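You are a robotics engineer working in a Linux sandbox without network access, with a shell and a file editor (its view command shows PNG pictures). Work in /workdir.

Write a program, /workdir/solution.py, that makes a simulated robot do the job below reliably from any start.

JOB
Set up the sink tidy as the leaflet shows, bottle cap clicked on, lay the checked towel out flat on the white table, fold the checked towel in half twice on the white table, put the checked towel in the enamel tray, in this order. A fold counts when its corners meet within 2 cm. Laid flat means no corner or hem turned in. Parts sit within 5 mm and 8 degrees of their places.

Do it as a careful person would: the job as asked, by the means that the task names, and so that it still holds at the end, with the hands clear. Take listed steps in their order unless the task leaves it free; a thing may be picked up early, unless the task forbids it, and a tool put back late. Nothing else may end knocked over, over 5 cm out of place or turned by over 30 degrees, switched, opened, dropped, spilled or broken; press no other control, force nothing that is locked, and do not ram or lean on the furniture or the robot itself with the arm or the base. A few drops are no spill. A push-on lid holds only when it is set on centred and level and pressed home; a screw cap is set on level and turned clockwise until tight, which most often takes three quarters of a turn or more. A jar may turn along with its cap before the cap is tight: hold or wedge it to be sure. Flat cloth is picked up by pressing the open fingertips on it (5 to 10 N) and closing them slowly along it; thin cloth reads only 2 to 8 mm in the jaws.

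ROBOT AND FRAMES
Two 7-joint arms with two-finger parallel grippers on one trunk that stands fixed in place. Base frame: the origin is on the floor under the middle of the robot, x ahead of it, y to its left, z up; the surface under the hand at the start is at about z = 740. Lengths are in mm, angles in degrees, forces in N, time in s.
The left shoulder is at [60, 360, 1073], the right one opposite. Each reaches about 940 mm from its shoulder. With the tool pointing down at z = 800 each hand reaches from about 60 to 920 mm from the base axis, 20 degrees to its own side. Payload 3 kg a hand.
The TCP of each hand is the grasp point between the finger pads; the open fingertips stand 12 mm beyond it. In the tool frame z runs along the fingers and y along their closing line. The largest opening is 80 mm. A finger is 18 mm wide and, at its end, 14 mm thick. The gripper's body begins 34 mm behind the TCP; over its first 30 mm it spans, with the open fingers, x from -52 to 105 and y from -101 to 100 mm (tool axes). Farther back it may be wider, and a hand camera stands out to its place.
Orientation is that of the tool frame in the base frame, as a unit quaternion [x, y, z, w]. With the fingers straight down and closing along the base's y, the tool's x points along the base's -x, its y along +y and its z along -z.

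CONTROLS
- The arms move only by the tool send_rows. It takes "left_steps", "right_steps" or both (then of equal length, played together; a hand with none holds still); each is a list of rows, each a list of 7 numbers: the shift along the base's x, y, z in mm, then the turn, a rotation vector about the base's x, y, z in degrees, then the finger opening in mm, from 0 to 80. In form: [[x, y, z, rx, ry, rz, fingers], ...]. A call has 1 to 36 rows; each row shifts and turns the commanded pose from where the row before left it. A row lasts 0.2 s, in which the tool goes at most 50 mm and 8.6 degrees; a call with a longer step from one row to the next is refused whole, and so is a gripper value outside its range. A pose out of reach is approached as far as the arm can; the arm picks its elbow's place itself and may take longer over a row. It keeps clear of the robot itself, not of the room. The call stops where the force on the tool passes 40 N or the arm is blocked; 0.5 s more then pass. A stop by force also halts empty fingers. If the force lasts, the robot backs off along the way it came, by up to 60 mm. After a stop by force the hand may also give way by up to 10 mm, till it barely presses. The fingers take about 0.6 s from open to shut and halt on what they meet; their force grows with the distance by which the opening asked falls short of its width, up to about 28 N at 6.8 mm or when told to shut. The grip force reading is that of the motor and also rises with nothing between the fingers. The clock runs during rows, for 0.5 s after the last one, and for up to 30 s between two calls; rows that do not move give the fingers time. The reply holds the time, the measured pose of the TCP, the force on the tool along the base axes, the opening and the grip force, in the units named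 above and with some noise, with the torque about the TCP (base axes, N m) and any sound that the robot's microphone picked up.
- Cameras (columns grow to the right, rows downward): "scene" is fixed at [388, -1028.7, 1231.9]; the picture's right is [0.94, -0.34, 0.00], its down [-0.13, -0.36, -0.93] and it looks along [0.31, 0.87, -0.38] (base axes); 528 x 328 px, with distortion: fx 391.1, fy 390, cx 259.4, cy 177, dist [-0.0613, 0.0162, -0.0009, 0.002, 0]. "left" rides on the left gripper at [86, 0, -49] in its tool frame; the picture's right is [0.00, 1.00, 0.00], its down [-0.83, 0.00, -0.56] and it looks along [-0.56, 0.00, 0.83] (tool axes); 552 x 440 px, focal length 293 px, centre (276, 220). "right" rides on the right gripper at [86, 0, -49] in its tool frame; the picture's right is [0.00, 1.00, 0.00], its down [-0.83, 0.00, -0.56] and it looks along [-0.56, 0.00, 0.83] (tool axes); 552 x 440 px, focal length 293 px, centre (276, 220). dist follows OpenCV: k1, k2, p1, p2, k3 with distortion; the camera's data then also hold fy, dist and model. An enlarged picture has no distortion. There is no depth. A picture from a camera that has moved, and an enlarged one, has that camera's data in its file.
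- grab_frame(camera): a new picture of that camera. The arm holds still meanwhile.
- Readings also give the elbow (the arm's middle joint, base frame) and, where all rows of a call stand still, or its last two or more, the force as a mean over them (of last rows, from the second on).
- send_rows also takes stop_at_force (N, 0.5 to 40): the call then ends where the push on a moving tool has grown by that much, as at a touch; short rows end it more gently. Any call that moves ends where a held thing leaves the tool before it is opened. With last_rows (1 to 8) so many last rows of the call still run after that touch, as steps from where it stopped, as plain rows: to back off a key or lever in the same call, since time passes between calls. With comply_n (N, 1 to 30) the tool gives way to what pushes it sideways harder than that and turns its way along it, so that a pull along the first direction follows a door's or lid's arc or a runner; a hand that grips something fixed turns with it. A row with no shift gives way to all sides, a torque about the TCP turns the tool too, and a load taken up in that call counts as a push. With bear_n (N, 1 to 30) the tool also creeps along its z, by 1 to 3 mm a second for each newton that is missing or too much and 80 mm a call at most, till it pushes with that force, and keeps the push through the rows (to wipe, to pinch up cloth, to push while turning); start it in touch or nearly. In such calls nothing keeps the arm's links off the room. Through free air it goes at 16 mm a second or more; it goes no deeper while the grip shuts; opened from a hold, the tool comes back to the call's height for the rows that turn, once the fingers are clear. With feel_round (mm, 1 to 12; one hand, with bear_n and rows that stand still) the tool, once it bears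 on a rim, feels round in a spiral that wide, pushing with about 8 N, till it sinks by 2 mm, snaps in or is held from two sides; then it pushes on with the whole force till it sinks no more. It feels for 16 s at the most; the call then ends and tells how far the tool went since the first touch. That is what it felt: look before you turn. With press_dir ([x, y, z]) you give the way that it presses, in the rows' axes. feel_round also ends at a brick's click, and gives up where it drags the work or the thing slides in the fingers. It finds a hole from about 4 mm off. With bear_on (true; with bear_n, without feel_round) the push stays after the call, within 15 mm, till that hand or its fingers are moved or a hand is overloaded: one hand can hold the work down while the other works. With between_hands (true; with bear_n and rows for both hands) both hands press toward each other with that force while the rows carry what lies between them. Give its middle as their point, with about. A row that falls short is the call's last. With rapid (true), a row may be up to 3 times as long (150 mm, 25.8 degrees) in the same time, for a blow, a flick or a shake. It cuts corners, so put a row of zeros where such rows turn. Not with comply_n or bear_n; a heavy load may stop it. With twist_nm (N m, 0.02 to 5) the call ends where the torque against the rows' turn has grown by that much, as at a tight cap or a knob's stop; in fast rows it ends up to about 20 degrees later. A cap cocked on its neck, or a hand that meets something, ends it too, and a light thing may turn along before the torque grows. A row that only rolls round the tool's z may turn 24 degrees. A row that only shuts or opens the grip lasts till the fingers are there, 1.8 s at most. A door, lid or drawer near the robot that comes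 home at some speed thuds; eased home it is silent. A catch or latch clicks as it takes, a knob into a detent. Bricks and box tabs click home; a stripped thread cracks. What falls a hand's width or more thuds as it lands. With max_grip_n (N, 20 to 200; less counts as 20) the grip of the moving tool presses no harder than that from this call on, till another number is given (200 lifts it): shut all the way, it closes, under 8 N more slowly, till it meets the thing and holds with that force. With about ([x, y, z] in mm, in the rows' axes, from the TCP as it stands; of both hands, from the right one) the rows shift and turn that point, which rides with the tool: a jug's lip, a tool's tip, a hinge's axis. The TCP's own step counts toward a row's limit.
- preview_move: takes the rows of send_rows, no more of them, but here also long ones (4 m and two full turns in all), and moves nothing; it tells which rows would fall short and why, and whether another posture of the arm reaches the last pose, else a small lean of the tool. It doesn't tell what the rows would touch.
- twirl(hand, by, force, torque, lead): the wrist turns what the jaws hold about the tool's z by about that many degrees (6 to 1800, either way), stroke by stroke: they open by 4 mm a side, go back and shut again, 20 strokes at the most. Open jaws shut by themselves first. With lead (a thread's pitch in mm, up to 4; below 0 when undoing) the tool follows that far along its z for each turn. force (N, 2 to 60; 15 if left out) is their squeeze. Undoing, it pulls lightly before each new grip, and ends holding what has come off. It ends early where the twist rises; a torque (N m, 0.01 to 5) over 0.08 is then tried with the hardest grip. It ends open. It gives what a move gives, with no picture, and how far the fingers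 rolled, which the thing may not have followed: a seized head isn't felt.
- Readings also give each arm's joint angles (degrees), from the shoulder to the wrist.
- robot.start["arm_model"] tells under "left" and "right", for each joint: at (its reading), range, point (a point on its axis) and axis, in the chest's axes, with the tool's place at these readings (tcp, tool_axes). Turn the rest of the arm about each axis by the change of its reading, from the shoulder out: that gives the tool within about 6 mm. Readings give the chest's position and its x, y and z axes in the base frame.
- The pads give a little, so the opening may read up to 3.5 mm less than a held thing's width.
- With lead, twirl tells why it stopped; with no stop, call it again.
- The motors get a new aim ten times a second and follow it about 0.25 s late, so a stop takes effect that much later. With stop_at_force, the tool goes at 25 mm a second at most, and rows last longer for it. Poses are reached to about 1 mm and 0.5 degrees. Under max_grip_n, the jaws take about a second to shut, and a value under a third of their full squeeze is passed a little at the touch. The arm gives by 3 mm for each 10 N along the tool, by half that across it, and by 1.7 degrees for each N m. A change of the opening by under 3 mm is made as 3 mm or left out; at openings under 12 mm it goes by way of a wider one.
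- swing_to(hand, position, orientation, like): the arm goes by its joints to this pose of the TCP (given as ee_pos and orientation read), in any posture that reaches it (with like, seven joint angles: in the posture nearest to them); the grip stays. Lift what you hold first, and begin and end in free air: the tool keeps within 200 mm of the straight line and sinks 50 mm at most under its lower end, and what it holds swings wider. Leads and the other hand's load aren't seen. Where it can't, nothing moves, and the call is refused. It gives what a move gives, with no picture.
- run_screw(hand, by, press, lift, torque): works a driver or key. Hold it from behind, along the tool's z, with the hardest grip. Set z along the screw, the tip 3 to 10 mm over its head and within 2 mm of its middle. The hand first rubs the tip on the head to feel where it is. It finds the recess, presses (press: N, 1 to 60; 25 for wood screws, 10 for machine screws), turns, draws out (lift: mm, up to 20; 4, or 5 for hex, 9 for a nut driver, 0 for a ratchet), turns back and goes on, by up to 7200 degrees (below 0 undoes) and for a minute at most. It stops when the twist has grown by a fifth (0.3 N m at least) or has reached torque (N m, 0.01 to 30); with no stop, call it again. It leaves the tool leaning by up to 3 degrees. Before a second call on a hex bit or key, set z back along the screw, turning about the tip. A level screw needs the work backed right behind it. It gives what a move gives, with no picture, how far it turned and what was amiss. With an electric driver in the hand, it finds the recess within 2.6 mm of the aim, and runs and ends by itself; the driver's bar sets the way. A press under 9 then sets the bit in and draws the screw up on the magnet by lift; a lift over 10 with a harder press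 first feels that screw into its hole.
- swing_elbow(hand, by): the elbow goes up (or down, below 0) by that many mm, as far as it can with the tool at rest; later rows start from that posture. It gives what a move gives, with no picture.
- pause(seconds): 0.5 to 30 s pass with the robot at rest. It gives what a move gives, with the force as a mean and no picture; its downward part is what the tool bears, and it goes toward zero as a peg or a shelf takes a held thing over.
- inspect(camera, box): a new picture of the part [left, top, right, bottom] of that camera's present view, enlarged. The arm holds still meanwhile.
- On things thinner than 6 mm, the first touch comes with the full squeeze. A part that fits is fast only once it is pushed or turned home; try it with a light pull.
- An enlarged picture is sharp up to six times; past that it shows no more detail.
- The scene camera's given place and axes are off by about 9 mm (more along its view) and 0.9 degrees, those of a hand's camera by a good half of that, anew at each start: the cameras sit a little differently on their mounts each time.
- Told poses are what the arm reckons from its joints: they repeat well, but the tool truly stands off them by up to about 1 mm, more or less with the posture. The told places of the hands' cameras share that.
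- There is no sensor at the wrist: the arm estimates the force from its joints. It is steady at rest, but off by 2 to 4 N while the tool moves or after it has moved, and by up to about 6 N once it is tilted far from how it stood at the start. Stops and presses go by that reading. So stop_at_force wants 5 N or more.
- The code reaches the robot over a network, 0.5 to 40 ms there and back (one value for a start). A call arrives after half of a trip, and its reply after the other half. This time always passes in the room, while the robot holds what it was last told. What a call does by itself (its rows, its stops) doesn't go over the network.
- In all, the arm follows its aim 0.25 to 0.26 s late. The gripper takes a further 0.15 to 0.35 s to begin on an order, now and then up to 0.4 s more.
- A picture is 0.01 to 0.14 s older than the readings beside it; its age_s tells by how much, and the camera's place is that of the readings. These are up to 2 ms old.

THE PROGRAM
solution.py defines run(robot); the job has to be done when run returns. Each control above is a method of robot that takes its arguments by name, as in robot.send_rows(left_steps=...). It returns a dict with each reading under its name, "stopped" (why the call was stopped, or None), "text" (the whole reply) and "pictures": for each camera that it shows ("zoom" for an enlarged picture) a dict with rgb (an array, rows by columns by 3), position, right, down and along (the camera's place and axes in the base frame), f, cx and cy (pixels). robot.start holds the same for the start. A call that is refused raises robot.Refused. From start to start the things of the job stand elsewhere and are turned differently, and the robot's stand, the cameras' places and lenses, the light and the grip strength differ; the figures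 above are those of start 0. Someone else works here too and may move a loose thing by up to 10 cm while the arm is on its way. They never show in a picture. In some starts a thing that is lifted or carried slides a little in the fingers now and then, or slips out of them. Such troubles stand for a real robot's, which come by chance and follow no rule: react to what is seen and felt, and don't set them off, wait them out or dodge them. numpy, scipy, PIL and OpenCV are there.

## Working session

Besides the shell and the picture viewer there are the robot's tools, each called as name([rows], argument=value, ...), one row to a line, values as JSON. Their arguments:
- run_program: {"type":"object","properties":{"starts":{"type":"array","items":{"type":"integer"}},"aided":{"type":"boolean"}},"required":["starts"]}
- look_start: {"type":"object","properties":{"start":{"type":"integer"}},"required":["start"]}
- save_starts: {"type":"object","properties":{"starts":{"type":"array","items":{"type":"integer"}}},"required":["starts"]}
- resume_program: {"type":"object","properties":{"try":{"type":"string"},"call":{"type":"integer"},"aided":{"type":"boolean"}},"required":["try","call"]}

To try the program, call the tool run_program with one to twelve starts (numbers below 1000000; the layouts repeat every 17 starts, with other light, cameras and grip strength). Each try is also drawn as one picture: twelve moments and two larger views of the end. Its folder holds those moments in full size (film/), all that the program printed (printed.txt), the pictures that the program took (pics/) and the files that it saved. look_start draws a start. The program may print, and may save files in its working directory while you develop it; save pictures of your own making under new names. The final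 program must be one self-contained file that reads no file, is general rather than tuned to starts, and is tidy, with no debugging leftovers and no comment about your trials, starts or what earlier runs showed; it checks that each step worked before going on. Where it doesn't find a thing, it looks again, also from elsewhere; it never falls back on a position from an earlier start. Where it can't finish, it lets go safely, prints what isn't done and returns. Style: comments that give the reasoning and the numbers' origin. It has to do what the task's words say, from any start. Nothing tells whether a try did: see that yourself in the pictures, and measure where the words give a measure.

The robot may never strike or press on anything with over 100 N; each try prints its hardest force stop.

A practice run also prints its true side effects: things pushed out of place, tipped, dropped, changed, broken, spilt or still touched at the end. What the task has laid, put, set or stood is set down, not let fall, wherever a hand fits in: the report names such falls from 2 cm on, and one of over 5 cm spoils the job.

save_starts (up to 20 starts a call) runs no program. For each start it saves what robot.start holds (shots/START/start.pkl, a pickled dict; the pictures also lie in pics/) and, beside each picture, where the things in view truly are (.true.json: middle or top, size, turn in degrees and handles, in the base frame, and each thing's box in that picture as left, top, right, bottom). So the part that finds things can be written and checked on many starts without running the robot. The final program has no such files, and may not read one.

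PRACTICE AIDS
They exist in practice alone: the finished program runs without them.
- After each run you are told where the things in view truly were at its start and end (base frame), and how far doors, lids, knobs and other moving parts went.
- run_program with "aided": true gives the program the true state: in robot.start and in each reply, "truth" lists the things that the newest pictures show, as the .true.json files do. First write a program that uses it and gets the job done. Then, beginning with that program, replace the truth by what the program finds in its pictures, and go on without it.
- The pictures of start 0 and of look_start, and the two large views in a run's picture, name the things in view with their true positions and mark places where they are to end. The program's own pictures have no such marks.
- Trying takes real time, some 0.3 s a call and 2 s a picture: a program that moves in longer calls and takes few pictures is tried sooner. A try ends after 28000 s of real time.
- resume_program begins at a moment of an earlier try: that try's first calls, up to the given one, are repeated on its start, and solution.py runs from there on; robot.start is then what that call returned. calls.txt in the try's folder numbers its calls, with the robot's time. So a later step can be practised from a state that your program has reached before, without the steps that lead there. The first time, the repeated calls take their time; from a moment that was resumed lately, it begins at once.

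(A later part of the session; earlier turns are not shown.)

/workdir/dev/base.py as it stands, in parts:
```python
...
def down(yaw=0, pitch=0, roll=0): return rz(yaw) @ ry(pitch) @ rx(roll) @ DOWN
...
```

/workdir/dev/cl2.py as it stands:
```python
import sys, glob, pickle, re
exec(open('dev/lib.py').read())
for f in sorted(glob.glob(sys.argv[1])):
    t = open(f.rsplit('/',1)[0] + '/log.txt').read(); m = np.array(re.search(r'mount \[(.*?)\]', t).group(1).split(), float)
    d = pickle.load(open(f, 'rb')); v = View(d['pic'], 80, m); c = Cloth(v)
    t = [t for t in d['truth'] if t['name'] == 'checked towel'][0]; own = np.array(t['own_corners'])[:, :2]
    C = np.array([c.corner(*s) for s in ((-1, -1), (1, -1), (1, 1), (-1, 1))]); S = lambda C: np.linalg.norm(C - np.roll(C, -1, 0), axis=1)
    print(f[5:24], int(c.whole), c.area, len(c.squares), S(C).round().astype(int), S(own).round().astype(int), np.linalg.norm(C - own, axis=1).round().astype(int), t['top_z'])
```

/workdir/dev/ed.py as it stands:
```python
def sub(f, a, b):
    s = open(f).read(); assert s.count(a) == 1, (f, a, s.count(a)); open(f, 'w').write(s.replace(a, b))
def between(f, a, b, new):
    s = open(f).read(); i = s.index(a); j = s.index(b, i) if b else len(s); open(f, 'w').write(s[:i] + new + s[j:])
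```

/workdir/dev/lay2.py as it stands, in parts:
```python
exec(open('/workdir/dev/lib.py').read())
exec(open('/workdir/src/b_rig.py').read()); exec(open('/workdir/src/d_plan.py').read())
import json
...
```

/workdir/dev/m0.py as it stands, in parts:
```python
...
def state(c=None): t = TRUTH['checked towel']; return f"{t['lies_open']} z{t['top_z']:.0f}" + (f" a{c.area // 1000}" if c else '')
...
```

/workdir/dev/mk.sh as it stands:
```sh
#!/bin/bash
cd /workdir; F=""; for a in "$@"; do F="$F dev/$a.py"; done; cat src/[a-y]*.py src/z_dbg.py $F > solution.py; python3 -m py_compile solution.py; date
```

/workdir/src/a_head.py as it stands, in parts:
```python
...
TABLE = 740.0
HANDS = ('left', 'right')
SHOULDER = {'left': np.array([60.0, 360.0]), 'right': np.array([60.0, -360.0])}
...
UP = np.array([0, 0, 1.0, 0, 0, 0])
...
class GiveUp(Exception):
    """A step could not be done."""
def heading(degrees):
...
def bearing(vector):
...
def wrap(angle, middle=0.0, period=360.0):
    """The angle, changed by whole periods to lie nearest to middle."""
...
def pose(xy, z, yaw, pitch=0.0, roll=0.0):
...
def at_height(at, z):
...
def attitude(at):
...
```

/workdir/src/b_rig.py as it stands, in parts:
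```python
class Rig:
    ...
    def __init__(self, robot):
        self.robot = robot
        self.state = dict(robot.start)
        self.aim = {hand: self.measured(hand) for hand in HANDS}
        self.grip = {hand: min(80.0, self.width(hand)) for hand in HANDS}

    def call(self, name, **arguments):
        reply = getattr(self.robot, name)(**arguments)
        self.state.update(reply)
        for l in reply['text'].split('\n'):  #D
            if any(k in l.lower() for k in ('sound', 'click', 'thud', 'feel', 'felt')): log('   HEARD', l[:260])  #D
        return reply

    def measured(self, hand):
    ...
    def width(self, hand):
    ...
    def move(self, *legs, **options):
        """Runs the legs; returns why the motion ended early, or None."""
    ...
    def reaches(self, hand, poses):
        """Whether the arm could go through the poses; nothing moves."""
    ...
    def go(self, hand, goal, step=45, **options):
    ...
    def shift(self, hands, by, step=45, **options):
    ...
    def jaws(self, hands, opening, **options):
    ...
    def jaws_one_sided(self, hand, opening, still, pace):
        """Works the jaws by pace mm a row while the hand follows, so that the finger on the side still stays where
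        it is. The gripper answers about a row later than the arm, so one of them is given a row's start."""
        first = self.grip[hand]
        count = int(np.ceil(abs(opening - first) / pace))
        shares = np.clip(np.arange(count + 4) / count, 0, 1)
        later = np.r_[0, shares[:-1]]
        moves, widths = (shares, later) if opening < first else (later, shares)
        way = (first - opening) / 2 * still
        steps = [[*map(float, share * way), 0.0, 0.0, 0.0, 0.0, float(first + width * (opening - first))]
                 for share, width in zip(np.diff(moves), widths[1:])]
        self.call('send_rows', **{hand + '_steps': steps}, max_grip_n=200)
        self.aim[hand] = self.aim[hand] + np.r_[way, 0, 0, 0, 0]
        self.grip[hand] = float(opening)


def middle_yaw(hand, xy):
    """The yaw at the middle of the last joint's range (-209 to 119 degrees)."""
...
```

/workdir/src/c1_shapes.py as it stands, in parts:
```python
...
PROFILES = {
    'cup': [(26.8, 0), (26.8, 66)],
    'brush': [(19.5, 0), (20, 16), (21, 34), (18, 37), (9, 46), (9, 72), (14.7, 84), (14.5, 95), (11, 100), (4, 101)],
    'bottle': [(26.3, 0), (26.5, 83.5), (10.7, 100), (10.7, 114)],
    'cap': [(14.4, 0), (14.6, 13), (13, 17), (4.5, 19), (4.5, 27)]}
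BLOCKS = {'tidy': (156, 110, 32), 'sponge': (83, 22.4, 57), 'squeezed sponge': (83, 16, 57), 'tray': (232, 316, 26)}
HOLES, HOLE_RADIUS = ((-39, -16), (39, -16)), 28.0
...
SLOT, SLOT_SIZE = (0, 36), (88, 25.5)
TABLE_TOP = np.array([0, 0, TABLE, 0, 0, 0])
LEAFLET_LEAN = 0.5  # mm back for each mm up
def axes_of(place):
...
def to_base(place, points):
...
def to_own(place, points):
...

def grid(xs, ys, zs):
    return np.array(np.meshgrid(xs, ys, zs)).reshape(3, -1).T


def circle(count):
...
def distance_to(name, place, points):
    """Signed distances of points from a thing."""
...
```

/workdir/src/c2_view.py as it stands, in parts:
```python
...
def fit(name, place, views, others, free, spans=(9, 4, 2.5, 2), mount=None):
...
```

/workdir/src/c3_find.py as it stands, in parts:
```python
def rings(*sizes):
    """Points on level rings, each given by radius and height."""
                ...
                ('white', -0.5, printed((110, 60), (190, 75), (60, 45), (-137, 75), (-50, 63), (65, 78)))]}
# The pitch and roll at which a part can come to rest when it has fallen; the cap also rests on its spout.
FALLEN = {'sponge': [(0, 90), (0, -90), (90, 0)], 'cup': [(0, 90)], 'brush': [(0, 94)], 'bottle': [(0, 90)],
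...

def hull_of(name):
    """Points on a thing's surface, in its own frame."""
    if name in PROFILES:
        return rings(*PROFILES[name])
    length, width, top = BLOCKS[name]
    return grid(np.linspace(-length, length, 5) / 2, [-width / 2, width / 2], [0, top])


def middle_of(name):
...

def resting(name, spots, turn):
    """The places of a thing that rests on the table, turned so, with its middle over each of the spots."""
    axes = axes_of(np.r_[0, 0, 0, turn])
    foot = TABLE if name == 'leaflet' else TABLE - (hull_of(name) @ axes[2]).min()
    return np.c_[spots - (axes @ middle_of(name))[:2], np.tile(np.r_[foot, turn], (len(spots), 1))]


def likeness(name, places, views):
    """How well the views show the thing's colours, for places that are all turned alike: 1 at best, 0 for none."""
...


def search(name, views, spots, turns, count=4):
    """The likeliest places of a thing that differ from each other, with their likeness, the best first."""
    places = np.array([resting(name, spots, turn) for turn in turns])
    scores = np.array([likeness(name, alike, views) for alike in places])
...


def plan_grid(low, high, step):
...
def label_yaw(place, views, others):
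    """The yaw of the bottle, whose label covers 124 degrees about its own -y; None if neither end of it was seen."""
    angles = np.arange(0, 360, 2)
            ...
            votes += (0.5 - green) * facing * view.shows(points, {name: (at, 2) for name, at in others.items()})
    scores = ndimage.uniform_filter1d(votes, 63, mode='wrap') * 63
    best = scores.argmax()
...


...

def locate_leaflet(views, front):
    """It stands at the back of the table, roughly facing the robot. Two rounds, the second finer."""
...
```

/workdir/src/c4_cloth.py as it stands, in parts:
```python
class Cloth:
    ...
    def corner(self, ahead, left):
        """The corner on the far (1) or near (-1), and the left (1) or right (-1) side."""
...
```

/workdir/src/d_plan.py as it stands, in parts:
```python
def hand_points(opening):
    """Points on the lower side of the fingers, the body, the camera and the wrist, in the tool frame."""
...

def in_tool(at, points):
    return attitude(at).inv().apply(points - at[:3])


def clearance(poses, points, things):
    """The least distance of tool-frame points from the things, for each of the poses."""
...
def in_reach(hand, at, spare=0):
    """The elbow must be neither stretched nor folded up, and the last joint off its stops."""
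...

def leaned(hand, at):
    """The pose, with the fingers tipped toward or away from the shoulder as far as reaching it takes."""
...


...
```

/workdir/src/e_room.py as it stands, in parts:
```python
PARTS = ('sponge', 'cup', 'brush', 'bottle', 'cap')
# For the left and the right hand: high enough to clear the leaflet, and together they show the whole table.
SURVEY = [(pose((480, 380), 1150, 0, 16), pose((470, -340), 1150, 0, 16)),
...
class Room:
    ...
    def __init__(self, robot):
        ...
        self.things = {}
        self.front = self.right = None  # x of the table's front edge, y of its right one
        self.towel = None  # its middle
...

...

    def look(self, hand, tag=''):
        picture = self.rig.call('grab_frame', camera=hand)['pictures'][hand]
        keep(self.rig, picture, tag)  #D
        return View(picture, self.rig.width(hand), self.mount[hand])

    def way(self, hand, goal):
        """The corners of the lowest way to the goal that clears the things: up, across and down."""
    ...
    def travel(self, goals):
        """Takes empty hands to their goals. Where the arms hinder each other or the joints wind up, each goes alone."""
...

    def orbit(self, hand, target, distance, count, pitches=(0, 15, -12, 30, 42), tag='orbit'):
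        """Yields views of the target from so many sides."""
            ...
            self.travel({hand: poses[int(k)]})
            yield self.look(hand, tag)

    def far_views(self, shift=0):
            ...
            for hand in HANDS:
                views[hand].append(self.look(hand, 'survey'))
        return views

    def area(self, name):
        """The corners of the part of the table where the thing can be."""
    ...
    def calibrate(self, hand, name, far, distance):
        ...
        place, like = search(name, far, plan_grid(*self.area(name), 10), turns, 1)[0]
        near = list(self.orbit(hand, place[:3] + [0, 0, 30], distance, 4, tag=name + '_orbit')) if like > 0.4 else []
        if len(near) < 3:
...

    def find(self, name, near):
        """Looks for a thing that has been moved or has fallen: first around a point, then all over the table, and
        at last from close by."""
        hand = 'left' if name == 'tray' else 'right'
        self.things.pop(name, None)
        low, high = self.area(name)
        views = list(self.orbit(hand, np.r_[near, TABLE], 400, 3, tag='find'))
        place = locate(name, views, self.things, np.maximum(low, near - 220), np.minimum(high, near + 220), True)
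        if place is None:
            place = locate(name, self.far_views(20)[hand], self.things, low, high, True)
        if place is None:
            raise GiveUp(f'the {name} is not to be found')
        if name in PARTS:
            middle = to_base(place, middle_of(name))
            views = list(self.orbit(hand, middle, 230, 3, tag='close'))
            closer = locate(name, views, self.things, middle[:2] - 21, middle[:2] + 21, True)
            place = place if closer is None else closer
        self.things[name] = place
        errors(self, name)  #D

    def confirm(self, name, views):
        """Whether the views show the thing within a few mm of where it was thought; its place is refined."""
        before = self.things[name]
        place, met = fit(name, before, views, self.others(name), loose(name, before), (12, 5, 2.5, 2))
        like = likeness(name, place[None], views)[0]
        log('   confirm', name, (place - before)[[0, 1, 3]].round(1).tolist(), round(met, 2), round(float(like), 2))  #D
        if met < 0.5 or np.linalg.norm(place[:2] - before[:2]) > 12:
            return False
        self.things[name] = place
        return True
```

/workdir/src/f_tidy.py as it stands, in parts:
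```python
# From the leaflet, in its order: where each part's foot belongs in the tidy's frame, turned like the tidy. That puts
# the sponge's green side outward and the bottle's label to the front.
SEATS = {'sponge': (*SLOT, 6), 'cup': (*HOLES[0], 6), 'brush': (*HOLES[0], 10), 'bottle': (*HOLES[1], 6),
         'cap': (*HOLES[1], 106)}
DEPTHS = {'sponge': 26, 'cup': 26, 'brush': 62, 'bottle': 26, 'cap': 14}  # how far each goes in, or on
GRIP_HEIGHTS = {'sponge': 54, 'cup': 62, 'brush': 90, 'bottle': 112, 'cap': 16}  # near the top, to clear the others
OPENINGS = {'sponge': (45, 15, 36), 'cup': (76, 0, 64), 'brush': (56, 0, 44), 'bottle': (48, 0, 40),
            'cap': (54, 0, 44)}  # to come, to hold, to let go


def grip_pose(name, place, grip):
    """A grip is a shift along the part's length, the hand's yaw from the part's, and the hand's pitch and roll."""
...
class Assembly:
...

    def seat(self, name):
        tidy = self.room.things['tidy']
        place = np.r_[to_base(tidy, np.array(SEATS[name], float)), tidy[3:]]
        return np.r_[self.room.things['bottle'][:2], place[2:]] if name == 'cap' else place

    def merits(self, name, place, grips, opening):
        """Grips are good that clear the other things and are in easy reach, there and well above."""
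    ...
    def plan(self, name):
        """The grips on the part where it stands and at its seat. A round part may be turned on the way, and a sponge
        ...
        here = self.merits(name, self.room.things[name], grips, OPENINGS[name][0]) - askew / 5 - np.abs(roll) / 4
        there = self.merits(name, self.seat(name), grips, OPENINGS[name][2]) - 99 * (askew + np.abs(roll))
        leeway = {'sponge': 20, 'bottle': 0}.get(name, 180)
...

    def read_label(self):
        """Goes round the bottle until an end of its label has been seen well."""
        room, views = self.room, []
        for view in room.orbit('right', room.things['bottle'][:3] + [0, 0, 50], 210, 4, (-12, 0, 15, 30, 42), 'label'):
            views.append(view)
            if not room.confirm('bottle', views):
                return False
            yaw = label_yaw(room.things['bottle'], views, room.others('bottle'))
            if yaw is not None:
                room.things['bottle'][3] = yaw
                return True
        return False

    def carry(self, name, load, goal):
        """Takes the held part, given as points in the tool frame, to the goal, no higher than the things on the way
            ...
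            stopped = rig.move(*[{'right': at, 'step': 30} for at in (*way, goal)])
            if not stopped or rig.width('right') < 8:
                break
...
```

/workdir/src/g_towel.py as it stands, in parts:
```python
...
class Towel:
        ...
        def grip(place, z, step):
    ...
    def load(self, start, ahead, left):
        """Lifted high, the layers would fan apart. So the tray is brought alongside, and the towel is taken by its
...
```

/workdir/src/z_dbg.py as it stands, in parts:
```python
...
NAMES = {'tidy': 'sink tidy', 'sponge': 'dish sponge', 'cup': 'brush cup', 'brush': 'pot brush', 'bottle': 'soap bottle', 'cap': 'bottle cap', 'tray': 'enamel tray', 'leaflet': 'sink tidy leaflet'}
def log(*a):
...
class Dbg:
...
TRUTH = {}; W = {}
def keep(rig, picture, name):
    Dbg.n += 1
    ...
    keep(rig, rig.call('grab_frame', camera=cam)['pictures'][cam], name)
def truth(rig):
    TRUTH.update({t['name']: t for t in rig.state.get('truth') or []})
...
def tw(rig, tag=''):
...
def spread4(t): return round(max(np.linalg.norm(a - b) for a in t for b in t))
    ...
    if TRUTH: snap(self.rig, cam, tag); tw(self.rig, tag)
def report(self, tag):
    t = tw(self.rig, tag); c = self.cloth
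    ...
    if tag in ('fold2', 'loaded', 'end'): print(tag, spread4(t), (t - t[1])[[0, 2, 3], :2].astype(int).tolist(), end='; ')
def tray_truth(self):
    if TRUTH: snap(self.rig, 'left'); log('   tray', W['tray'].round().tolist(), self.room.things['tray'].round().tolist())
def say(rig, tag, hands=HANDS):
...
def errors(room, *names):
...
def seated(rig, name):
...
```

```bash
cd /workdir; cp -r src src_bak1; cat > /tmp/e.py <<'E'
exec(open('dev/ed.py').read())
# ---- rig
f='src/b_rig.py'
sub(f,"""        self.grip = {hand: min(80.0, self.width(hand)) for hand in HANDS}
""","""        self.grip = {hand: min(80.0, self.width(hand)) for hand in HANDS}
        self.heard = ''
""")
between(f,"        for l in reply['text'].split('\\n'):  #D","        return reply","""        self.heard += ''.join(line for line in reply['text'].splitlines() if line.startswith('heard'))
        for l in reply['text'].splitlines():  #D
            if 'heard' in l: log('   HEARD', repr(l[:100]))  #D
""")
sub(f,"""        self.call('send_rows', **{hand + '_steps': steps}, max_grip_n=200)
        self.aim[hand] = self.aim[hand] + np.r_[way, 0, 0, 0, 0]
""","""        stopped = self.call('send_rows', **{hand + '_steps': steps}, max_grip_n=200)['stopped']
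        if stopped: log('   STOP one-sided', stopped[:90])  #D
        self.aim[hand] = self.measured(hand) if stopped else self.aim[hand] + np.r_[way, 0, 0, 0, 0]
""")
# ---- find
f='src/c3_find.py'
between(f,"# The pitch and roll at which","def hull_of","""# The pitch and roll at which a fallen part lies, or leans on something; the cap also rests on its spout.
FALLEN = {'sponge': [(0, -90), (0, -45), (0, 45), (0, 90), (30, 0), (90, 0)], 'cup': [(0, 30), (0, 60), (0, 90)],
          'brush': [(0, 30), (0, 60), (0, 94)], 'bottle': [(0, 30), (0, 60), (0, 90)], 'cap': [(0, 90), (0, 132)]}


""")
sub(f,"""        return rings(*PROFILES[name])
""","""        return rings(*PROFILES[name], *[(PROFILES[name][0][0], up) for up in range(20, PROFILES[name][1][1], 20)])
""")
between(f,"def resting(","def likeness",'''def tilt_of(place):
    return np.degrees(np.arccos(np.clip(axes_of(place)[2, 2], -1, 1)))


def resting(name, spots, turn, tidy=None):
    """The places of a thing that is turned so and rests on the table or the tidy, its middle over each of the spots."""
    axes = axes_of(np.r_[0, 0, 0, turn])
    feet = np.c_[spots - (axes @ middle_of(name))[:2], np.full(len(spots), TABLE)]
    if name != 'leaflet':
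        hull = hull_of(name) @ axes.T
        ground = np.zeros((len(spots), len(hull)))
        if tidy is not None:
            over = np.abs(to_own(tidy, feet[:, None] + hull)[..., :2]) < np.divide(BLOCKS['tidy'][:2], 2)
            ground += BLOCKS['tidy'][2] * over.all(axis=2)
        feet[:, 2] += (ground - hull[:, 2]).max(axis=1)
    return np.c_[feet, np.tile(turn, (len(spots), 1))]


''')
sub(f,"def search(name, views, spots, turns, count=4):","def search(name, views, spots, turns, count, tidy=None):")
sub(f,"resting(name, spots, turn) for turn","resting(name, spots, turn, tidy) for turn")
sub(f,'''    """The yaw of the bottle, whose label covers 124 degrees about its own -y; None if neither end of it was seen."""''',
'''    """The yaw of the bottle, whose label covers 130 degrees about its own -y, and the votes by which that beats any
    yaw more than 7 degrees off. The lead is next to nothing unless an end of the label was seen."""''')
between(f,"    scores = ndimage.uniform_filter1d(votes","def locate_leaflet",'''    scores = ndimage.uniform_filter1d(votes, 65, mode='wrap') * 65
    best = scores.argmax()
    beside = np.abs(wrap(angles - angles[best])) > 7
    log('   label', wrap(angles[best] + 90), round(scores[best] - scores[beside].max(), 2), W['bottle'][3] if 'bottle' in W else '')  #D
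    return angles[best] + 90.0, scores[best] - scores[beside].max()


def facing(name, place, views):
    """Half a turn leaves the sponge's outline as it is, so only its colours tell which side is the green one."""
    twins = [place, place * [1, 1, 1, 1, -1, -1] + [0, 0, 0, 180, 0, 0]] if name == 'sponge' else [place]
    return max(twins, key=lambda twin: likeness(name, twin[None], views)[0])


def loose(name):
    """The components of an upright thing's place that its outline tells."""
    return (0, 1, 3) if name in BLOCKS else (0, 1)


def locate(name, views, others, low, high, fallen=False):
    """The place of a thing whose middle lies between low and high, or None. The colours name a few places, and the
    edges decide between them. A part that may have fallen is also sought lying, leaning, and on or in the tidy."""
    tidy = others['tidy'] if fallen else None
    spots = plan_grid(low, high, {'tidy': 10, 'tray': 16, 'sponge': 6}.get(name, 7 if fallen else 4))
    for other, place in others.items():
        if not (fallen and other == 'tidy'):
            spots = spots[distance_to(other, place, np.c_[spots, np.full(len(spots), TABLE + 15)]) > 8]
    rests = [(0, 0)] + (FALLEN[name] if fallen else [])
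    turns = np.array([(yaw, *rest) for rest in rests
                      for yaw in (range(0, 360, 15) if name in BLOCKS or any(rest) else [0])], float)
    guesses = search(name, views, spots, turns, 8 if fallen else 4, tidy) if len(spots) else []
    trials = []
    for place, like in guesses:
        if like > 0.2:
            trials += [(place, loose(name), 0)] * (not place[4:].any()) + [(place, range(6), 0)] * fallen
    if fallen:  # in the tidy most of a part's colour is hidden, so it is taken for granted
        trials += [(in_tidy(tidy, seat), loose(name), 0.4) for seat in NESTS[name]]
    best, merit = None, 1.0
    for place, free, granted in trials:
        place, met = fit(name, place, views, others, free)
        place = facing(name, place, views)
        like = max(likeness(name, place[None], views)[0], granted)
        upright = not place[4:].any()
        log('   ', name, place.round().tolist(), round(float(like), 2), round(met, 2))  #D
        # A fit that is free to tilt always meets a little more, so an upright one is given a start.
        if met > 0.5 and (upright or tilt_of(place) > 9) and like + met + 0.1 * upright > merit:
            best, merit = place, like + met + 0.1 * upright
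    return best


''')
f='src/c1_shapes.py'
sub(f,"'squeezed sponge': (83, 16, 57)","'squeezed sponge': (83, 15, 57)")
sub(f,"TABLE_TOP =","""# From the leaflet, in its order: where each part's foot belongs in the tidy's frame, turned like the tidy. That puts
# the sponge's green side outward and the bottle's label to the front.
SEATS = {'sponge': (*SLOT, 6), 'cup': (*HOLES[0], 6), 'brush': (*HOLES[0], 10), 'bottle': (*HOLES[1], 6),
         'cap': (*HOLES[1], 106)}
# The seats that each part could drop into.
NESTS = {'sponge': ['sponge'], 'cup': ['cup', 'bottle'], 'brush': ['brush', 'bottle'], 'bottle': ['bottle'],
         'cap': ['cap']}
TABLE_TOP =""")
sub(f,"def grid(xs","""def in_tidy(tidy, seat):
    return np.r_[to_base(tidy, np.array(SEATS[seat], float)), tidy[3:]]


def grid(xs""")
# ---- room
f='src/e_room.py'
sub(f,"PARTS = ('sponge', 'cup', 'brush', 'bottle', 'cap')\n","")
sub(f,"""        self.front = self.right = None""","""        self.seated = []  # the parts that sit in the tidy
        self.front = self.right = None""")
sub(f,"def look(self, hand, tag=''):","def look(self, hand):")
sub(f,"keep(self.rig, picture, tag)","keep(self.rig, picture)")
sub(f,", tag='orbit')",")")
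sub(f,"self.look(hand, tag)","self.look(hand)")
sub(f,"self.look(hand, 'survey')","self.look(hand)")
sub(f,", tag=name + '_orbit'","")
between(f,"    def find(self",None,'''    def find(self, name, near):
        """Looks for a thing that has been moved or has fallen: first around a point, then all over the table, and
        at last from close by. What sits in the tidy has gone along with it."""
        hand = 'left' if name == 'tray' else 'right'
        riders = self.seated if name == 'tidy' else []
        others, fallen = self.others(name, *riders), name in FALLEN
        low, high = self.area(name)
        views = list(self.orbit(hand, np.r_[near, TABLE + 30], 400, 3))
        place = locate(name, views, others, np.maximum(low, near - 170), np.minimum(high, near + 170), fallen)
        if place is None:
            place = locate(name, self.far_views(20)[hand], others, low, high, fallen)
        if place is None:
            raise GiveUp(f'the {name} is not to be found')
        for part in riders:
            self.things[part] = np.r_[to_base(place, to_own(self.things[name], self.things[part][:3])), place[3:]]
        self.things[name] = place
        if name != 'tray':
            middle = to_base(place, middle_of(name))
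            views = list(self.orbit(hand, middle, 230, 3))
            closer = locate(name, views, self.others(name), middle[:2] - 21, middle[:2] + 21, fallen)
            self.things[name] = place if closer is None else closer
        errors(self, name)  #D

    def confirm(self, name, views):
        """Whether the views show the thing within a few mm of where it was thought; its place is refined."""
        before = self.things[name]
        place, met = fit(name, before, views, self.others(name), loose(name), (12, 5, 2.5, 2))
        log('   confirm', name, (place - before)[[0, 1, 3]].round(1).tolist(), round(met, 2), round(float(likeness(name, place[None], views)[0]), 2))  #D
        if met < 0.5 or np.linalg.norm(place[:2] - before[:2]) > 12:
            return False
        self.things[name] = place
        return True
''')
# ---- debug
f='src/z_dbg.py'
between(f,"def keep(","def truth(",'''import sys
def caller(skip=('look', 'orbit', 'overview', 'far_views', 'keep', 'report', 'caller', '<listcomp>', '<genexpr>')):
    fr = sys._getframe(1)
    while fr.f_code.co_name in skip: fr = fr.f_back
    n = fr.f_locals.get('name')
    return fr.f_code.co_name + ('_' + n if isinstance(n, str) else '')
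def keep(rig, picture, name=None):
    Dbg.n += 1
    truth(rig); name = name or caller()
    pickle.dump({'pic': picture, 'truth': rig.state.get('truth'), 'state': {k: v for k, v in rig.state.items() if k not in ('pictures', 'arm_model')}}, open(f'{Dbg.n:03d}_{name}.pkl', 'wb'))
def snap(rig, cam, name='snap'):
    keep(rig, rig.call('grab_frame', camera=cam)['pictures'][cam], name)
''')
between(f,"def report(","def tray_truth",'''def report(self):
    tag = caller(); t = tw(self.rig, tag); c = self.cloth
    if c.area: log('   cloth', c.area, len(c.squares), c.whole, c.size.round(), round(c.turn), [c.corner(*s).astype(int).tolist() for s in ((-1, -1), (1, -1), (1, 1), (-1, 1))])
    if t is None: return
    if tag == 'fold_first': print('F1', (t[1] - t[0])[:2].astype(int), (t[2] - t[3])[:2].astype(int), end='; ')
    if tag in ('fold_second', 'load', 'put_in_tray'): print(tag[-4:], spread4(t), (t - t[1])[[0, 2, 3], :2].astype(int).tolist(), end='; ')
def rel(self, tag):
    if 'checked towel' in TRUTH:
        t = np.array(TRUTH['checked towel']['own_corners']); log('   rel', tag, (t - t[1])[2:].astype(int).tolist())
''')
sub(f,"if TRUTH: snap(self.rig, 'left'); log('   tray'","if 'tray' in W: log('   tray'")
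E
python3 /tmp/e.py && grep -rn "heard" runs/052_start30/pics/*.json | head -2; grep -rl "heard" runs/052_start30 | head
```

```text
runs/052_start30/034_cap_done.pkl
```

```bash
cd /workdir; python3 - <<'E'
import pickle
d=pickle.load(open('runs/052_start30/034_cap_done.pkl','rb'))
for k,v in d['state'].items():
    if 'heard' in str(k) or 'heard' in str(v): print(k, repr(v)[:300])
print(list(d['state']))
E
grep -E "held|carried|gripped" runs/052_start3[4678]/log.txt | cut -c1-150 | head -30
```

```text
heard 'snap'
['stopped', 'text', 'time_s', 'left_ee_pos', 'left_orientation', 'left_wrist_force', 'left_torque', 'left_grip_width', 'left_grasp_force', 'left_joint angles', 'left_elbow', 'right_ee_pos', 'right_orientation', 'right_wrist_force', 'right_torque', 'right_grip_width', 'right_grasp_force', 'right_joint angles', 'right_elbow', 'chest position', 'chest axes', 'truth', 'left_mean force', 'right_mean force', "left joints allow a turn about the tool's z of", "right joints allow a turn about the tool's z of", 'taken', 'stopped in row 13 (right hand)', 'stopped in row 22 (right hand)', 'heard', 'stopped in row 10 (right hand)']
runs/052_start34/log.txt:[53] sponge gripped: r p=[700.4, -325.9, 794.4] F=[-0.4, -0.9, 0.6] w=13.3
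runs/052_start34/log.txt:[59] carried: r p=[485.3, -318.3, 842.1] F=[0.6, -0.6, -0.4] w=14.9
runs/052_start34/log.txt:   held [7.4, -7.4, -7.2] 0.55 -0.01 true [161.6, -6.5, -48.0] 0
runs/052_start34/log.txt:[105] sponge gripped: r p=[647.2, -324.9, 794.2] F=[-0.2, 0.0, 1.1] w=14.6
runs/052_start34/log.txt:[108] carried: r p=[484.4, -316.6, 842.0] F=[0.9, 0.0, 0.3] w=14.6
runs/052_start34/log.txt:   held [3.0, -2.7, -0.3] 0.77 -0.2 true [-1.4, 0.5, 0.0] 1
runs/052_start36/log.txt:[62] sponge gripped: r p=[777.2, -282.8, 794.0] F=[0.7, -3.4, 0.4] w=16.8
runs/052_start36/log.txt:[65] carried: r p=[571.6, -225.3, 841.9] F=[-0.1, -1.0, -1.0] w=16.8
runs/052_start36/log.txt:   held [0.3, -1.6, 2.1] 0.93 0.29 true [-0.4, -0.1, 0.0] 0
runs/052_start37/log.txt:[54] sponge gripped: r p=[754.7, -212.3, 794.4] F=[-0.3, 0.1, 0.4] w=16.7
runs/052_start37/log.txt:[58] carried: r p=[525.7, -227.3, 842.5] F=[-1.9, 0.3, 0.4] w=16.7
runs/052_start37/log.txt:   held [-2.2, -1.1, 1.0] 0.73 0.34 true [-2.0, -1.3, 0.0] 0
runs/052_start37/log.txt:[74] carried: r p=[754.2, -210.8, 810.0] F=[-1.8, 1.3, -0.7] w=16.1
runs/052_start38/log.txt:[57] sponge gripped: r p=[448.3, -418.2, 793.1] F=[0.1, -1.7, 0.9] w=16.6
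runs/052_start38/log.txt:[63] carried: r p=[604.8, -380.0, 841.1] F=[-1.8, -0.3, 1.2] w=16.6
runs/052_start38/log.txt:   held [0.5, 3.7, 0.8] 0.81 0.4 true [0.3, 2.6, -1.0] 0
runs/052_start38/log.txt:[80] cup gripped: r p=[608.2, -208.3, 802.2] F=[-2.1, -0.4, 1.8] w=53.8
runs/052_start38/log.txt:[83] carried: r p=[551.3, -344.3, 849.6] F=[-0.1, -0.6, 0.3] w=53.8
runs/052_start38/log.txt:   held [-0.7, -1.1, 0.2] 0.84 0.3 true [-0.7, 0.0, -1.0] 0
runs/052_start38/log.txt:[96] brush gripped: r p=[591.7, -504.7, 829.6] F=[-0.6, 0.0, 1.8] w=29.1
runs/052_start38/log.txt:   STOP stopped in row 4 (right hand): the held thing left the tool; the commanded pose is now the [[584.0, -473.0, 884.0, 4.
runs/052_start38/log.txt:[98] carried: r p=[583.8, -472.7, 884.4] F=[1.0, -1.7, 0.6] w=0.0
runs/052_start38/log.txt:[135] brush gripped: r p=[593.1, -504.0, 830.5] F=[0.8, 1.0, 1.0] w=28.8
runs/052_start38/log.txt:   STOP stopped in row 5 (right hand): the held thing left the tool; the commanded pose is now the [[583.0, -469.0, 888.0, 5.
runs/052_start38/log.txt:[136] carried: r p=[583.0, -468.8, 888.4] F=[0.7, -1.2, 0.9] w=0.0
```

```bash
cd /workdir; cat > /tmp/e.py <<'E'
exec(open('dev/ed.py').read())
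f='src/b_rig.py'
between(f,"        self.heard += ","        return reply","""        self.heard += reply.get('heard') or ''
        if reply.get('heard'): log('   HEARD', reply['heard'])  #D
""")
f='src/f_tidy.py'
between(f,"# From the leaflet","def grip_pose","""DEPTHS = {'sponge': 26, 'cup': 26, 'brush': 62, 'bottle': 26, 'cap': 14}  # how far each goes in, or on
GRIP_HEIGHTS = {'sponge': 49, 'cup': 62, 'brush': 90, 'bottle': 112, 'cap': 16}  # near the top, to clear the others
WAISTS = {'sponge': 28, 'cup': 48, 'brush': 66, 'bottle': 72, 'cap': 9}  # where a fallen part has straight sides
OPENINGS = {'sponge': (45, 36), 'cup': (76, 64), 'brush': (56, 44), 'bottle': (48, 40), 'cap': (54, 44)}  # before, after


""")
between(f,"    def seat(self","    def merits","""    def seat(self, name):
        place = in_tidy(self.room.things['tidy'], name)
        return np.r_[self.room.things['bottle'][:2], place[2:]] if name == 'cap' else place

""")
sub(f,"OPENINGS[name][2]","OPENINGS[name][1]")
between(f,"    def read_label","    def carry",'''    def read_label(self):
        """Goes round the bottle until an end of its label has been seen well."""
        room, views, lead = self.room, [], 0
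        for view in room.orbit('right', room.things['bottle'][:3] + [0, 0, 50], 210, 4, (-12, 0, 15, 30, 42)):
            views.append(view)
            if not room.confirm('bottle', views):
                return False
            room.things['bottle'][3], lead = label_yaw(room.things['bottle'], views, room.others('bottle'))
            if lead > 1.5:
                break
        return lead > 0.3

''')
between(f,"            if not stopped or rig.width",None,'''            if not stopped or not self.holds():
                break
        say(rig, 'carried', ['right'])  #D
        return not stopped and self.holds()

    def holds(self):
        return self.rig.width('right') > 8  # the squeezed sponge is the thinnest part, at 13 mm

    def held_place(self, name, view, expected):
        """Where the view shows the part in the fingers, in which it may have slid."""
        shape = 'squeezed sponge' if name == 'sponge' else name
        place, met = fit(shape, expected, [view], self.room.others(name), (0, 1, 2), (20, 9, 4, 2.5, 2))
        log('   held', (place - expected)[:3].round(1).tolist(), round(met, 2), 'true', (W[name] - expected)[:3].round(1).tolist() if name in W else '', TRUTH.get(NAMES[name], {}).get('tilt'))  #D
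        # A single view is good to about 3 mm, which is worse than the grip itself unless the part has slid.
        return place if met > 0.6 and np.linalg.norm((place - expected)[:3]) > 4.5 else expected

    def take(self, pick):
        """Comes down from above and shuts the jaws; tells whether the part is in them."""
        if self.rig.move({'right': pick + 20 * UP, 'step': 25}, {'right': pick, 'step': 10}):
            return False
        self.rig.jaws(['right'], 0, max_grip_n=200)
        say(self.rig, 'gripped', ['right'])  #D
        return self.holds()

    def lower(self, goal):
        """Goes down to a little below the goal, or till the part touches; gives the height that is then left."""
        self.rig.go('right', goal - 3 * UP, 4, stop_at_force=8)
        log('   lowered', round(self.rig.measured('right')[2] - goal[2], 1))  #D
        return self.rig.measured('right')[2] - goal[2]

    def insert(self, name, goal):
        """Lowers the part into its seat. The holes leave about 1.3 mm of play, so after a touch on the rim it is lifted
        and tried a little to each side; rubbing round on the rim would push the light tidy away."""
        rig = self.rig
        for aside in ((0, 0), *2 * circle(4)):
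            aim = goal + np.r_[aside, np.zeros(4)]
            clear = goal[2] + DEPTHS[name] + 6
            rig.move({'right': at_height(rig.aim['right'], max(clear, rig.aim['right'][2])), 'step': 10},
                     {'right': at_height(aim, clear), 'step': 10})
            if self.lower(aim) < 0.45 * DEPTHS[name]:
                return self.holds()
        return False

    def press_home(self):
        """Presses the cap down until it clicks. Push fits take up to 30 N, and the robot stops itself at 40."""
        for force in (24, 32, 32):
            if 'snap' not in self.rig.heard:
                self.rig.shift(['right'], (0, 0, -14), 1.5, stop_at_force=force)
                say(self.rig, 'pressed', ['right'])  #D
        return 'snap' in self.rig.heard

    def let_go(self, opening):
        self.rig.jaws(['right'], opening)
        at = self.rig.aim['right']
        self.rig.move({'right': at + 30 * UP, 'step': 15}, {'right': leaned('right', at_height(at, 945))})

    def put(self, name):
        """One attempt to bring a standing part to its seat; tells whether it went in."""
        room, rig = self.room, self.rig
        if name == 'bottle' and not self.read_label():
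            return False
        first, last = self.plan(name)
        wide, narrow = OPENINGS[name]
        rig.grip['right'] = float(wide)
        if not (room.travel({'right': grip_pose(name, room.things[name], first) + 70 * UP})
                and room.confirm(name, [room.look('right')])):
            return False
        errors(room, name)  #D
        pick = grip_pose(name, room.things[name], first)
        seat, above = self.seat(name), (DEPTHS[name] + 16) * UP
        goal = grip_pose(name, seat, last)
        load = in_tool(goal, to_base(seat, hull_of(name)))
        if self.take(pick) and self.carry(name, load, goal + above):
            view = room.look('right')
            held = self.held_place(name, view, seat + above)
            slid = np.r_[(held - seat - above)[:3], 0, 0, 0]
            tidy = room.things['tidy']
            place, met = fit('tidy', tidy, [view], {**room.others('tidy'), name: held}, loose('tidy'))
            log('   tidy', (place - tidy)[[0, 1, 3]].round(1), round(met, 2))  #D
            rig.heard = ''
            if (met > 0.45 and np.linalg.norm((place - tidy)[:2]) < 6 and self.insert(name, goal - slid)
                    and (name != 'cap' or self.press_home())):
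                room.things[name] = seat + np.r_[(rig.measured('right') - goal + slid)[:2], np.zeros(4)]
                self.let_go(narrow)
                return True
            # The seat is not as it was seen, so the part goes back while the tidy is looked at anew.
            if self.holds():
                self.carry(name, load, pick + 16 * UP)
        self.set_down(name, pick, wide)
        if not room.confirm('tidy', list(room.orbit('right', room.things['tidy'][:3] + [0, 0, 30], 240, 3))):
            room.find('tidy', room.things['tidy'][:2])
        return False

    def set_down(self, name, goal, opening):
        """Lowers what the jaws still hold before they open, and notes where the part is to be sought."""
        at = self.rig.aim['right']
        if self.holds() and self.rig.grip['right'] == 0:
            self.lower(at_height(at, min(at[2], goal[2])))
        self.room.things[name] = np.r_[at[:2], TABLE, 0, 0, 0]
        self.let_go(opening)

    def is_seated(self, name):
        """Looks from where the hand has let go. The bottle may have turned in the fingers, so its label is read again."""
        room, seat = self.room, self.seat(name)
        place, met = fit(name, room.things[name], [room.look('right')], room.others(name), loose(name))
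        log('   SEATED', name, (place - seat)[[0, 1, 3]].round(1).tolist(), round(met, 2), seated(self.rig, name))  #D
        # Once a part is down in its hole it cannot be farther off than the play; the brush has 5 mm in its cup.
        if met < 0.35 or np.linalg.norm((place - seat)[:2]) > {'sponge': 20, 'brush': 8}.get(name, 5):
            return False
        return name != 'bottle' or not self.read_label() or abs(wrap(room.things[name][3] - seat[3])) < 7

    def rightings(self, name):
        """Ways to stand a fallen part up, the best first: the grip with the jaws' closing line level and across the part,
        the opening, the part's points in the tool frame, and the hand's pose (but for x, y and yaw) to set it down."""
        place = self.room.things[name]
        axes, hull = axes_of(place), to_base(place, hull_of(name))
        ups = [axes[:, 2]]
        if name == 'sponge':  # its length does not fit in the jaws, so from lying flat it is first stood on end
            ups = [up for up in np.outer((1, -1), axes[:, 0 if abs(axes[2, 1]) > 0.35 else 2]) if up[2] > -0.15]
        ways = []
        for up in ups:
            hold = to_base(place, np.array([0, 0, WAISTS[name]]))
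            if name == 'sponge':
                hold = np.r_[(hold + 14 * up)[:2], hull[:, 2].max() - 19]
            # The cap is too low for a hand tipped far over; it settles on its foot from 30 degrees by itself.
            tilt = min(np.degrees(np.arccos(np.clip(up[2], -1, 1))), 62 if name == 'cap' else 100)
            opening = min(80, np.ptp(hull[:, :2] @ heading(bearing(up) + 90)) + 24)
            hand = hand_points(opening)
            for sense, pitch in grid((1, -1), range(-30, 61, 5), [0])[:, :2]:
                yaw = wrap(bearing(up) + 90 + 90 * sense, middle_yaw('right', hold))
                pick = pose(hold, max(hold[2], TABLE + 17), yaw, pitch)
                load, goal = in_tool(pick, hull), pose((0, 0), TABLE, 0, pitch + sense * tilt)
                part_low, hand_low = (attitude(goal).apply(points)[:, 2].min() for points in (load, hand))
                fall = max(part_low - hand_low + 3, 0)
                clear = clearance(pick, hand, {**self.room.things, 'table': TABLE_TOP - 6 * UP})[0]
                if clear > 3 and fall < 12 and -40 <= goal[4] <= 76 and may_tip('right', pick):
                    merit = min(clear, 10) - fall - (abs(pitch) + abs(goal[4])) / 10 - max(goal[4] - 60, 0) / 8
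                    ways.append((merit, pick, opening, load, goal + (fall - part_low) * UP))
        return [way[1:] for way in sorted(ways, key=lambda way: -way[0])]

    def stand_up(self, name):
        """Takes a fallen part, turns it upright, and sets it down on a free spot."""
        room, rig = self.room, self.rig
        others = room.others(name)
        spots = plan_grid((room.front + 70, room.right + 70), (room.front + 400, -200), 30)
        for pick, opening, load, goal in self.rightings(name)[:24:3]:
            goals = np.array([pose(xy, goal[2], wrap(yaw, middle_yaw('right', xy)), goal[4])
                              for xy in spots for yaw in pick[3] + np.arange(0, 360, 30)])
            goals = goals[[may_tip('right', at) for at in goals]]
            merit = (np.minimum(clearance(goals, load, others), 50)
                     + 3 * np.minimum(clearance(goals, np.vstack([hand_points(opening), ELBOW_ROOM]), others), 15)
                     - np.linalg.norm(goals[:, :2] - pick[:2], axis=1) / 20 - np.abs(goals[:, 3] - pick[3]) / 15)
            goal = goals[merit.argmax()]
            log('  stand', name, room.things[name].round().tolist(), pick.round().tolist(), goal.round().tolist(), round(merit.max()))  #D
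            if rig.reaches('right', [pick + 80 * UP, pick, pick + 60 * UP, goal + 60 * UP, goal]):
                break
        else:
            raise GiveUp(f'the fallen {name} cannot be reached')
        rig.grip['right'] = float(opening)
        if room.travel({'right': pick + 80 * UP}):
            if self.take(pick):
                self.carry(name, load, goal + 16 * UP)
            self.set_down(name, goal, opening)

    def build(self):
        room = self.room
        for name in SEATS:
            for _ in range(8):
                if room.things[name][4:].any():
                    self.stand_up(name)
                elif self.put(name) and self.is_seated(name):
                    break
                room.find(name, room.things[name][:2])
            else:
                raise GiveUp(f'the {name} is not in its place')
            room.seated.append(name)
''')
f='src/d_plan.py'
sub(f,"def leaned(",'''def may_tip(hand, at):
    """Whether a strongly pitched hand reaches. With the wrist far outward the forearm would dip to the table."""
    return in_reach(hand, at, 20) and at[4] * np.cos(np.radians(at[3] - bearing(at[:2] - SHOULDER[hand]))) < 42


def leaned(''')
sub(f,"def in_tool(","""ELBOW_ROOM = np.c_[120 * circle(12), np.full(12, -210)]  # the wrist's joints stand out this far, to any side


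def in_tool(""")
E
python3 /tmp/e.py; sed -i 's/ELBOW_ROOM/WRIST_POINTS/' src/*.py; sed -n '/def carry/,/def holds/p' src/f_tidy.py
```

```text
    def carry(self, name, load, goal):
        """Takes the held part, given as points in the tool frame, to the goal, no higher than the things on the way
        demand. Tells whether it arrived."""
        rig = self.rig
        points = np.vstack([hand_points(rig.width('right')), load])
        things = {**self.room.others(name), 'table': TABLE_TOP + 10 * UP}
        for _ in range(3):
            start = rig.aim['right']
            count = 3 + int(max(np.linalg.norm((goal - start)[:2]) / 28, np.abs(goal - start)[3:].sum() / 8))
            way = np.linspace(at_height(start, min(start[2], goal[2])), at_height(goal, min(start[2], goal[2])), count)
            for at in way:
                while at[2] < 1100 and clearance(at, points, things)[0] < 9:
                    at[2] += 5
            heights = ndimage.maximum_filter1d(np.maximum(way[:, 2], np.r_[start[2], np.zeros(count - 2), goal[2]]), 3)
            way[:, 2] = np.minimum(np.maximum.accumulate(heights), np.maximum.accumulate(heights[::-1])[::-1])
            stopped = rig.move(*[{'right': at, 'step': 30} for at in (*way, goal)])
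            if not stopped or not self.holds():
                break
        say(rig, 'carried', ['right'])  #D
        return not stopped and self.holds()

    def holds(self):
```

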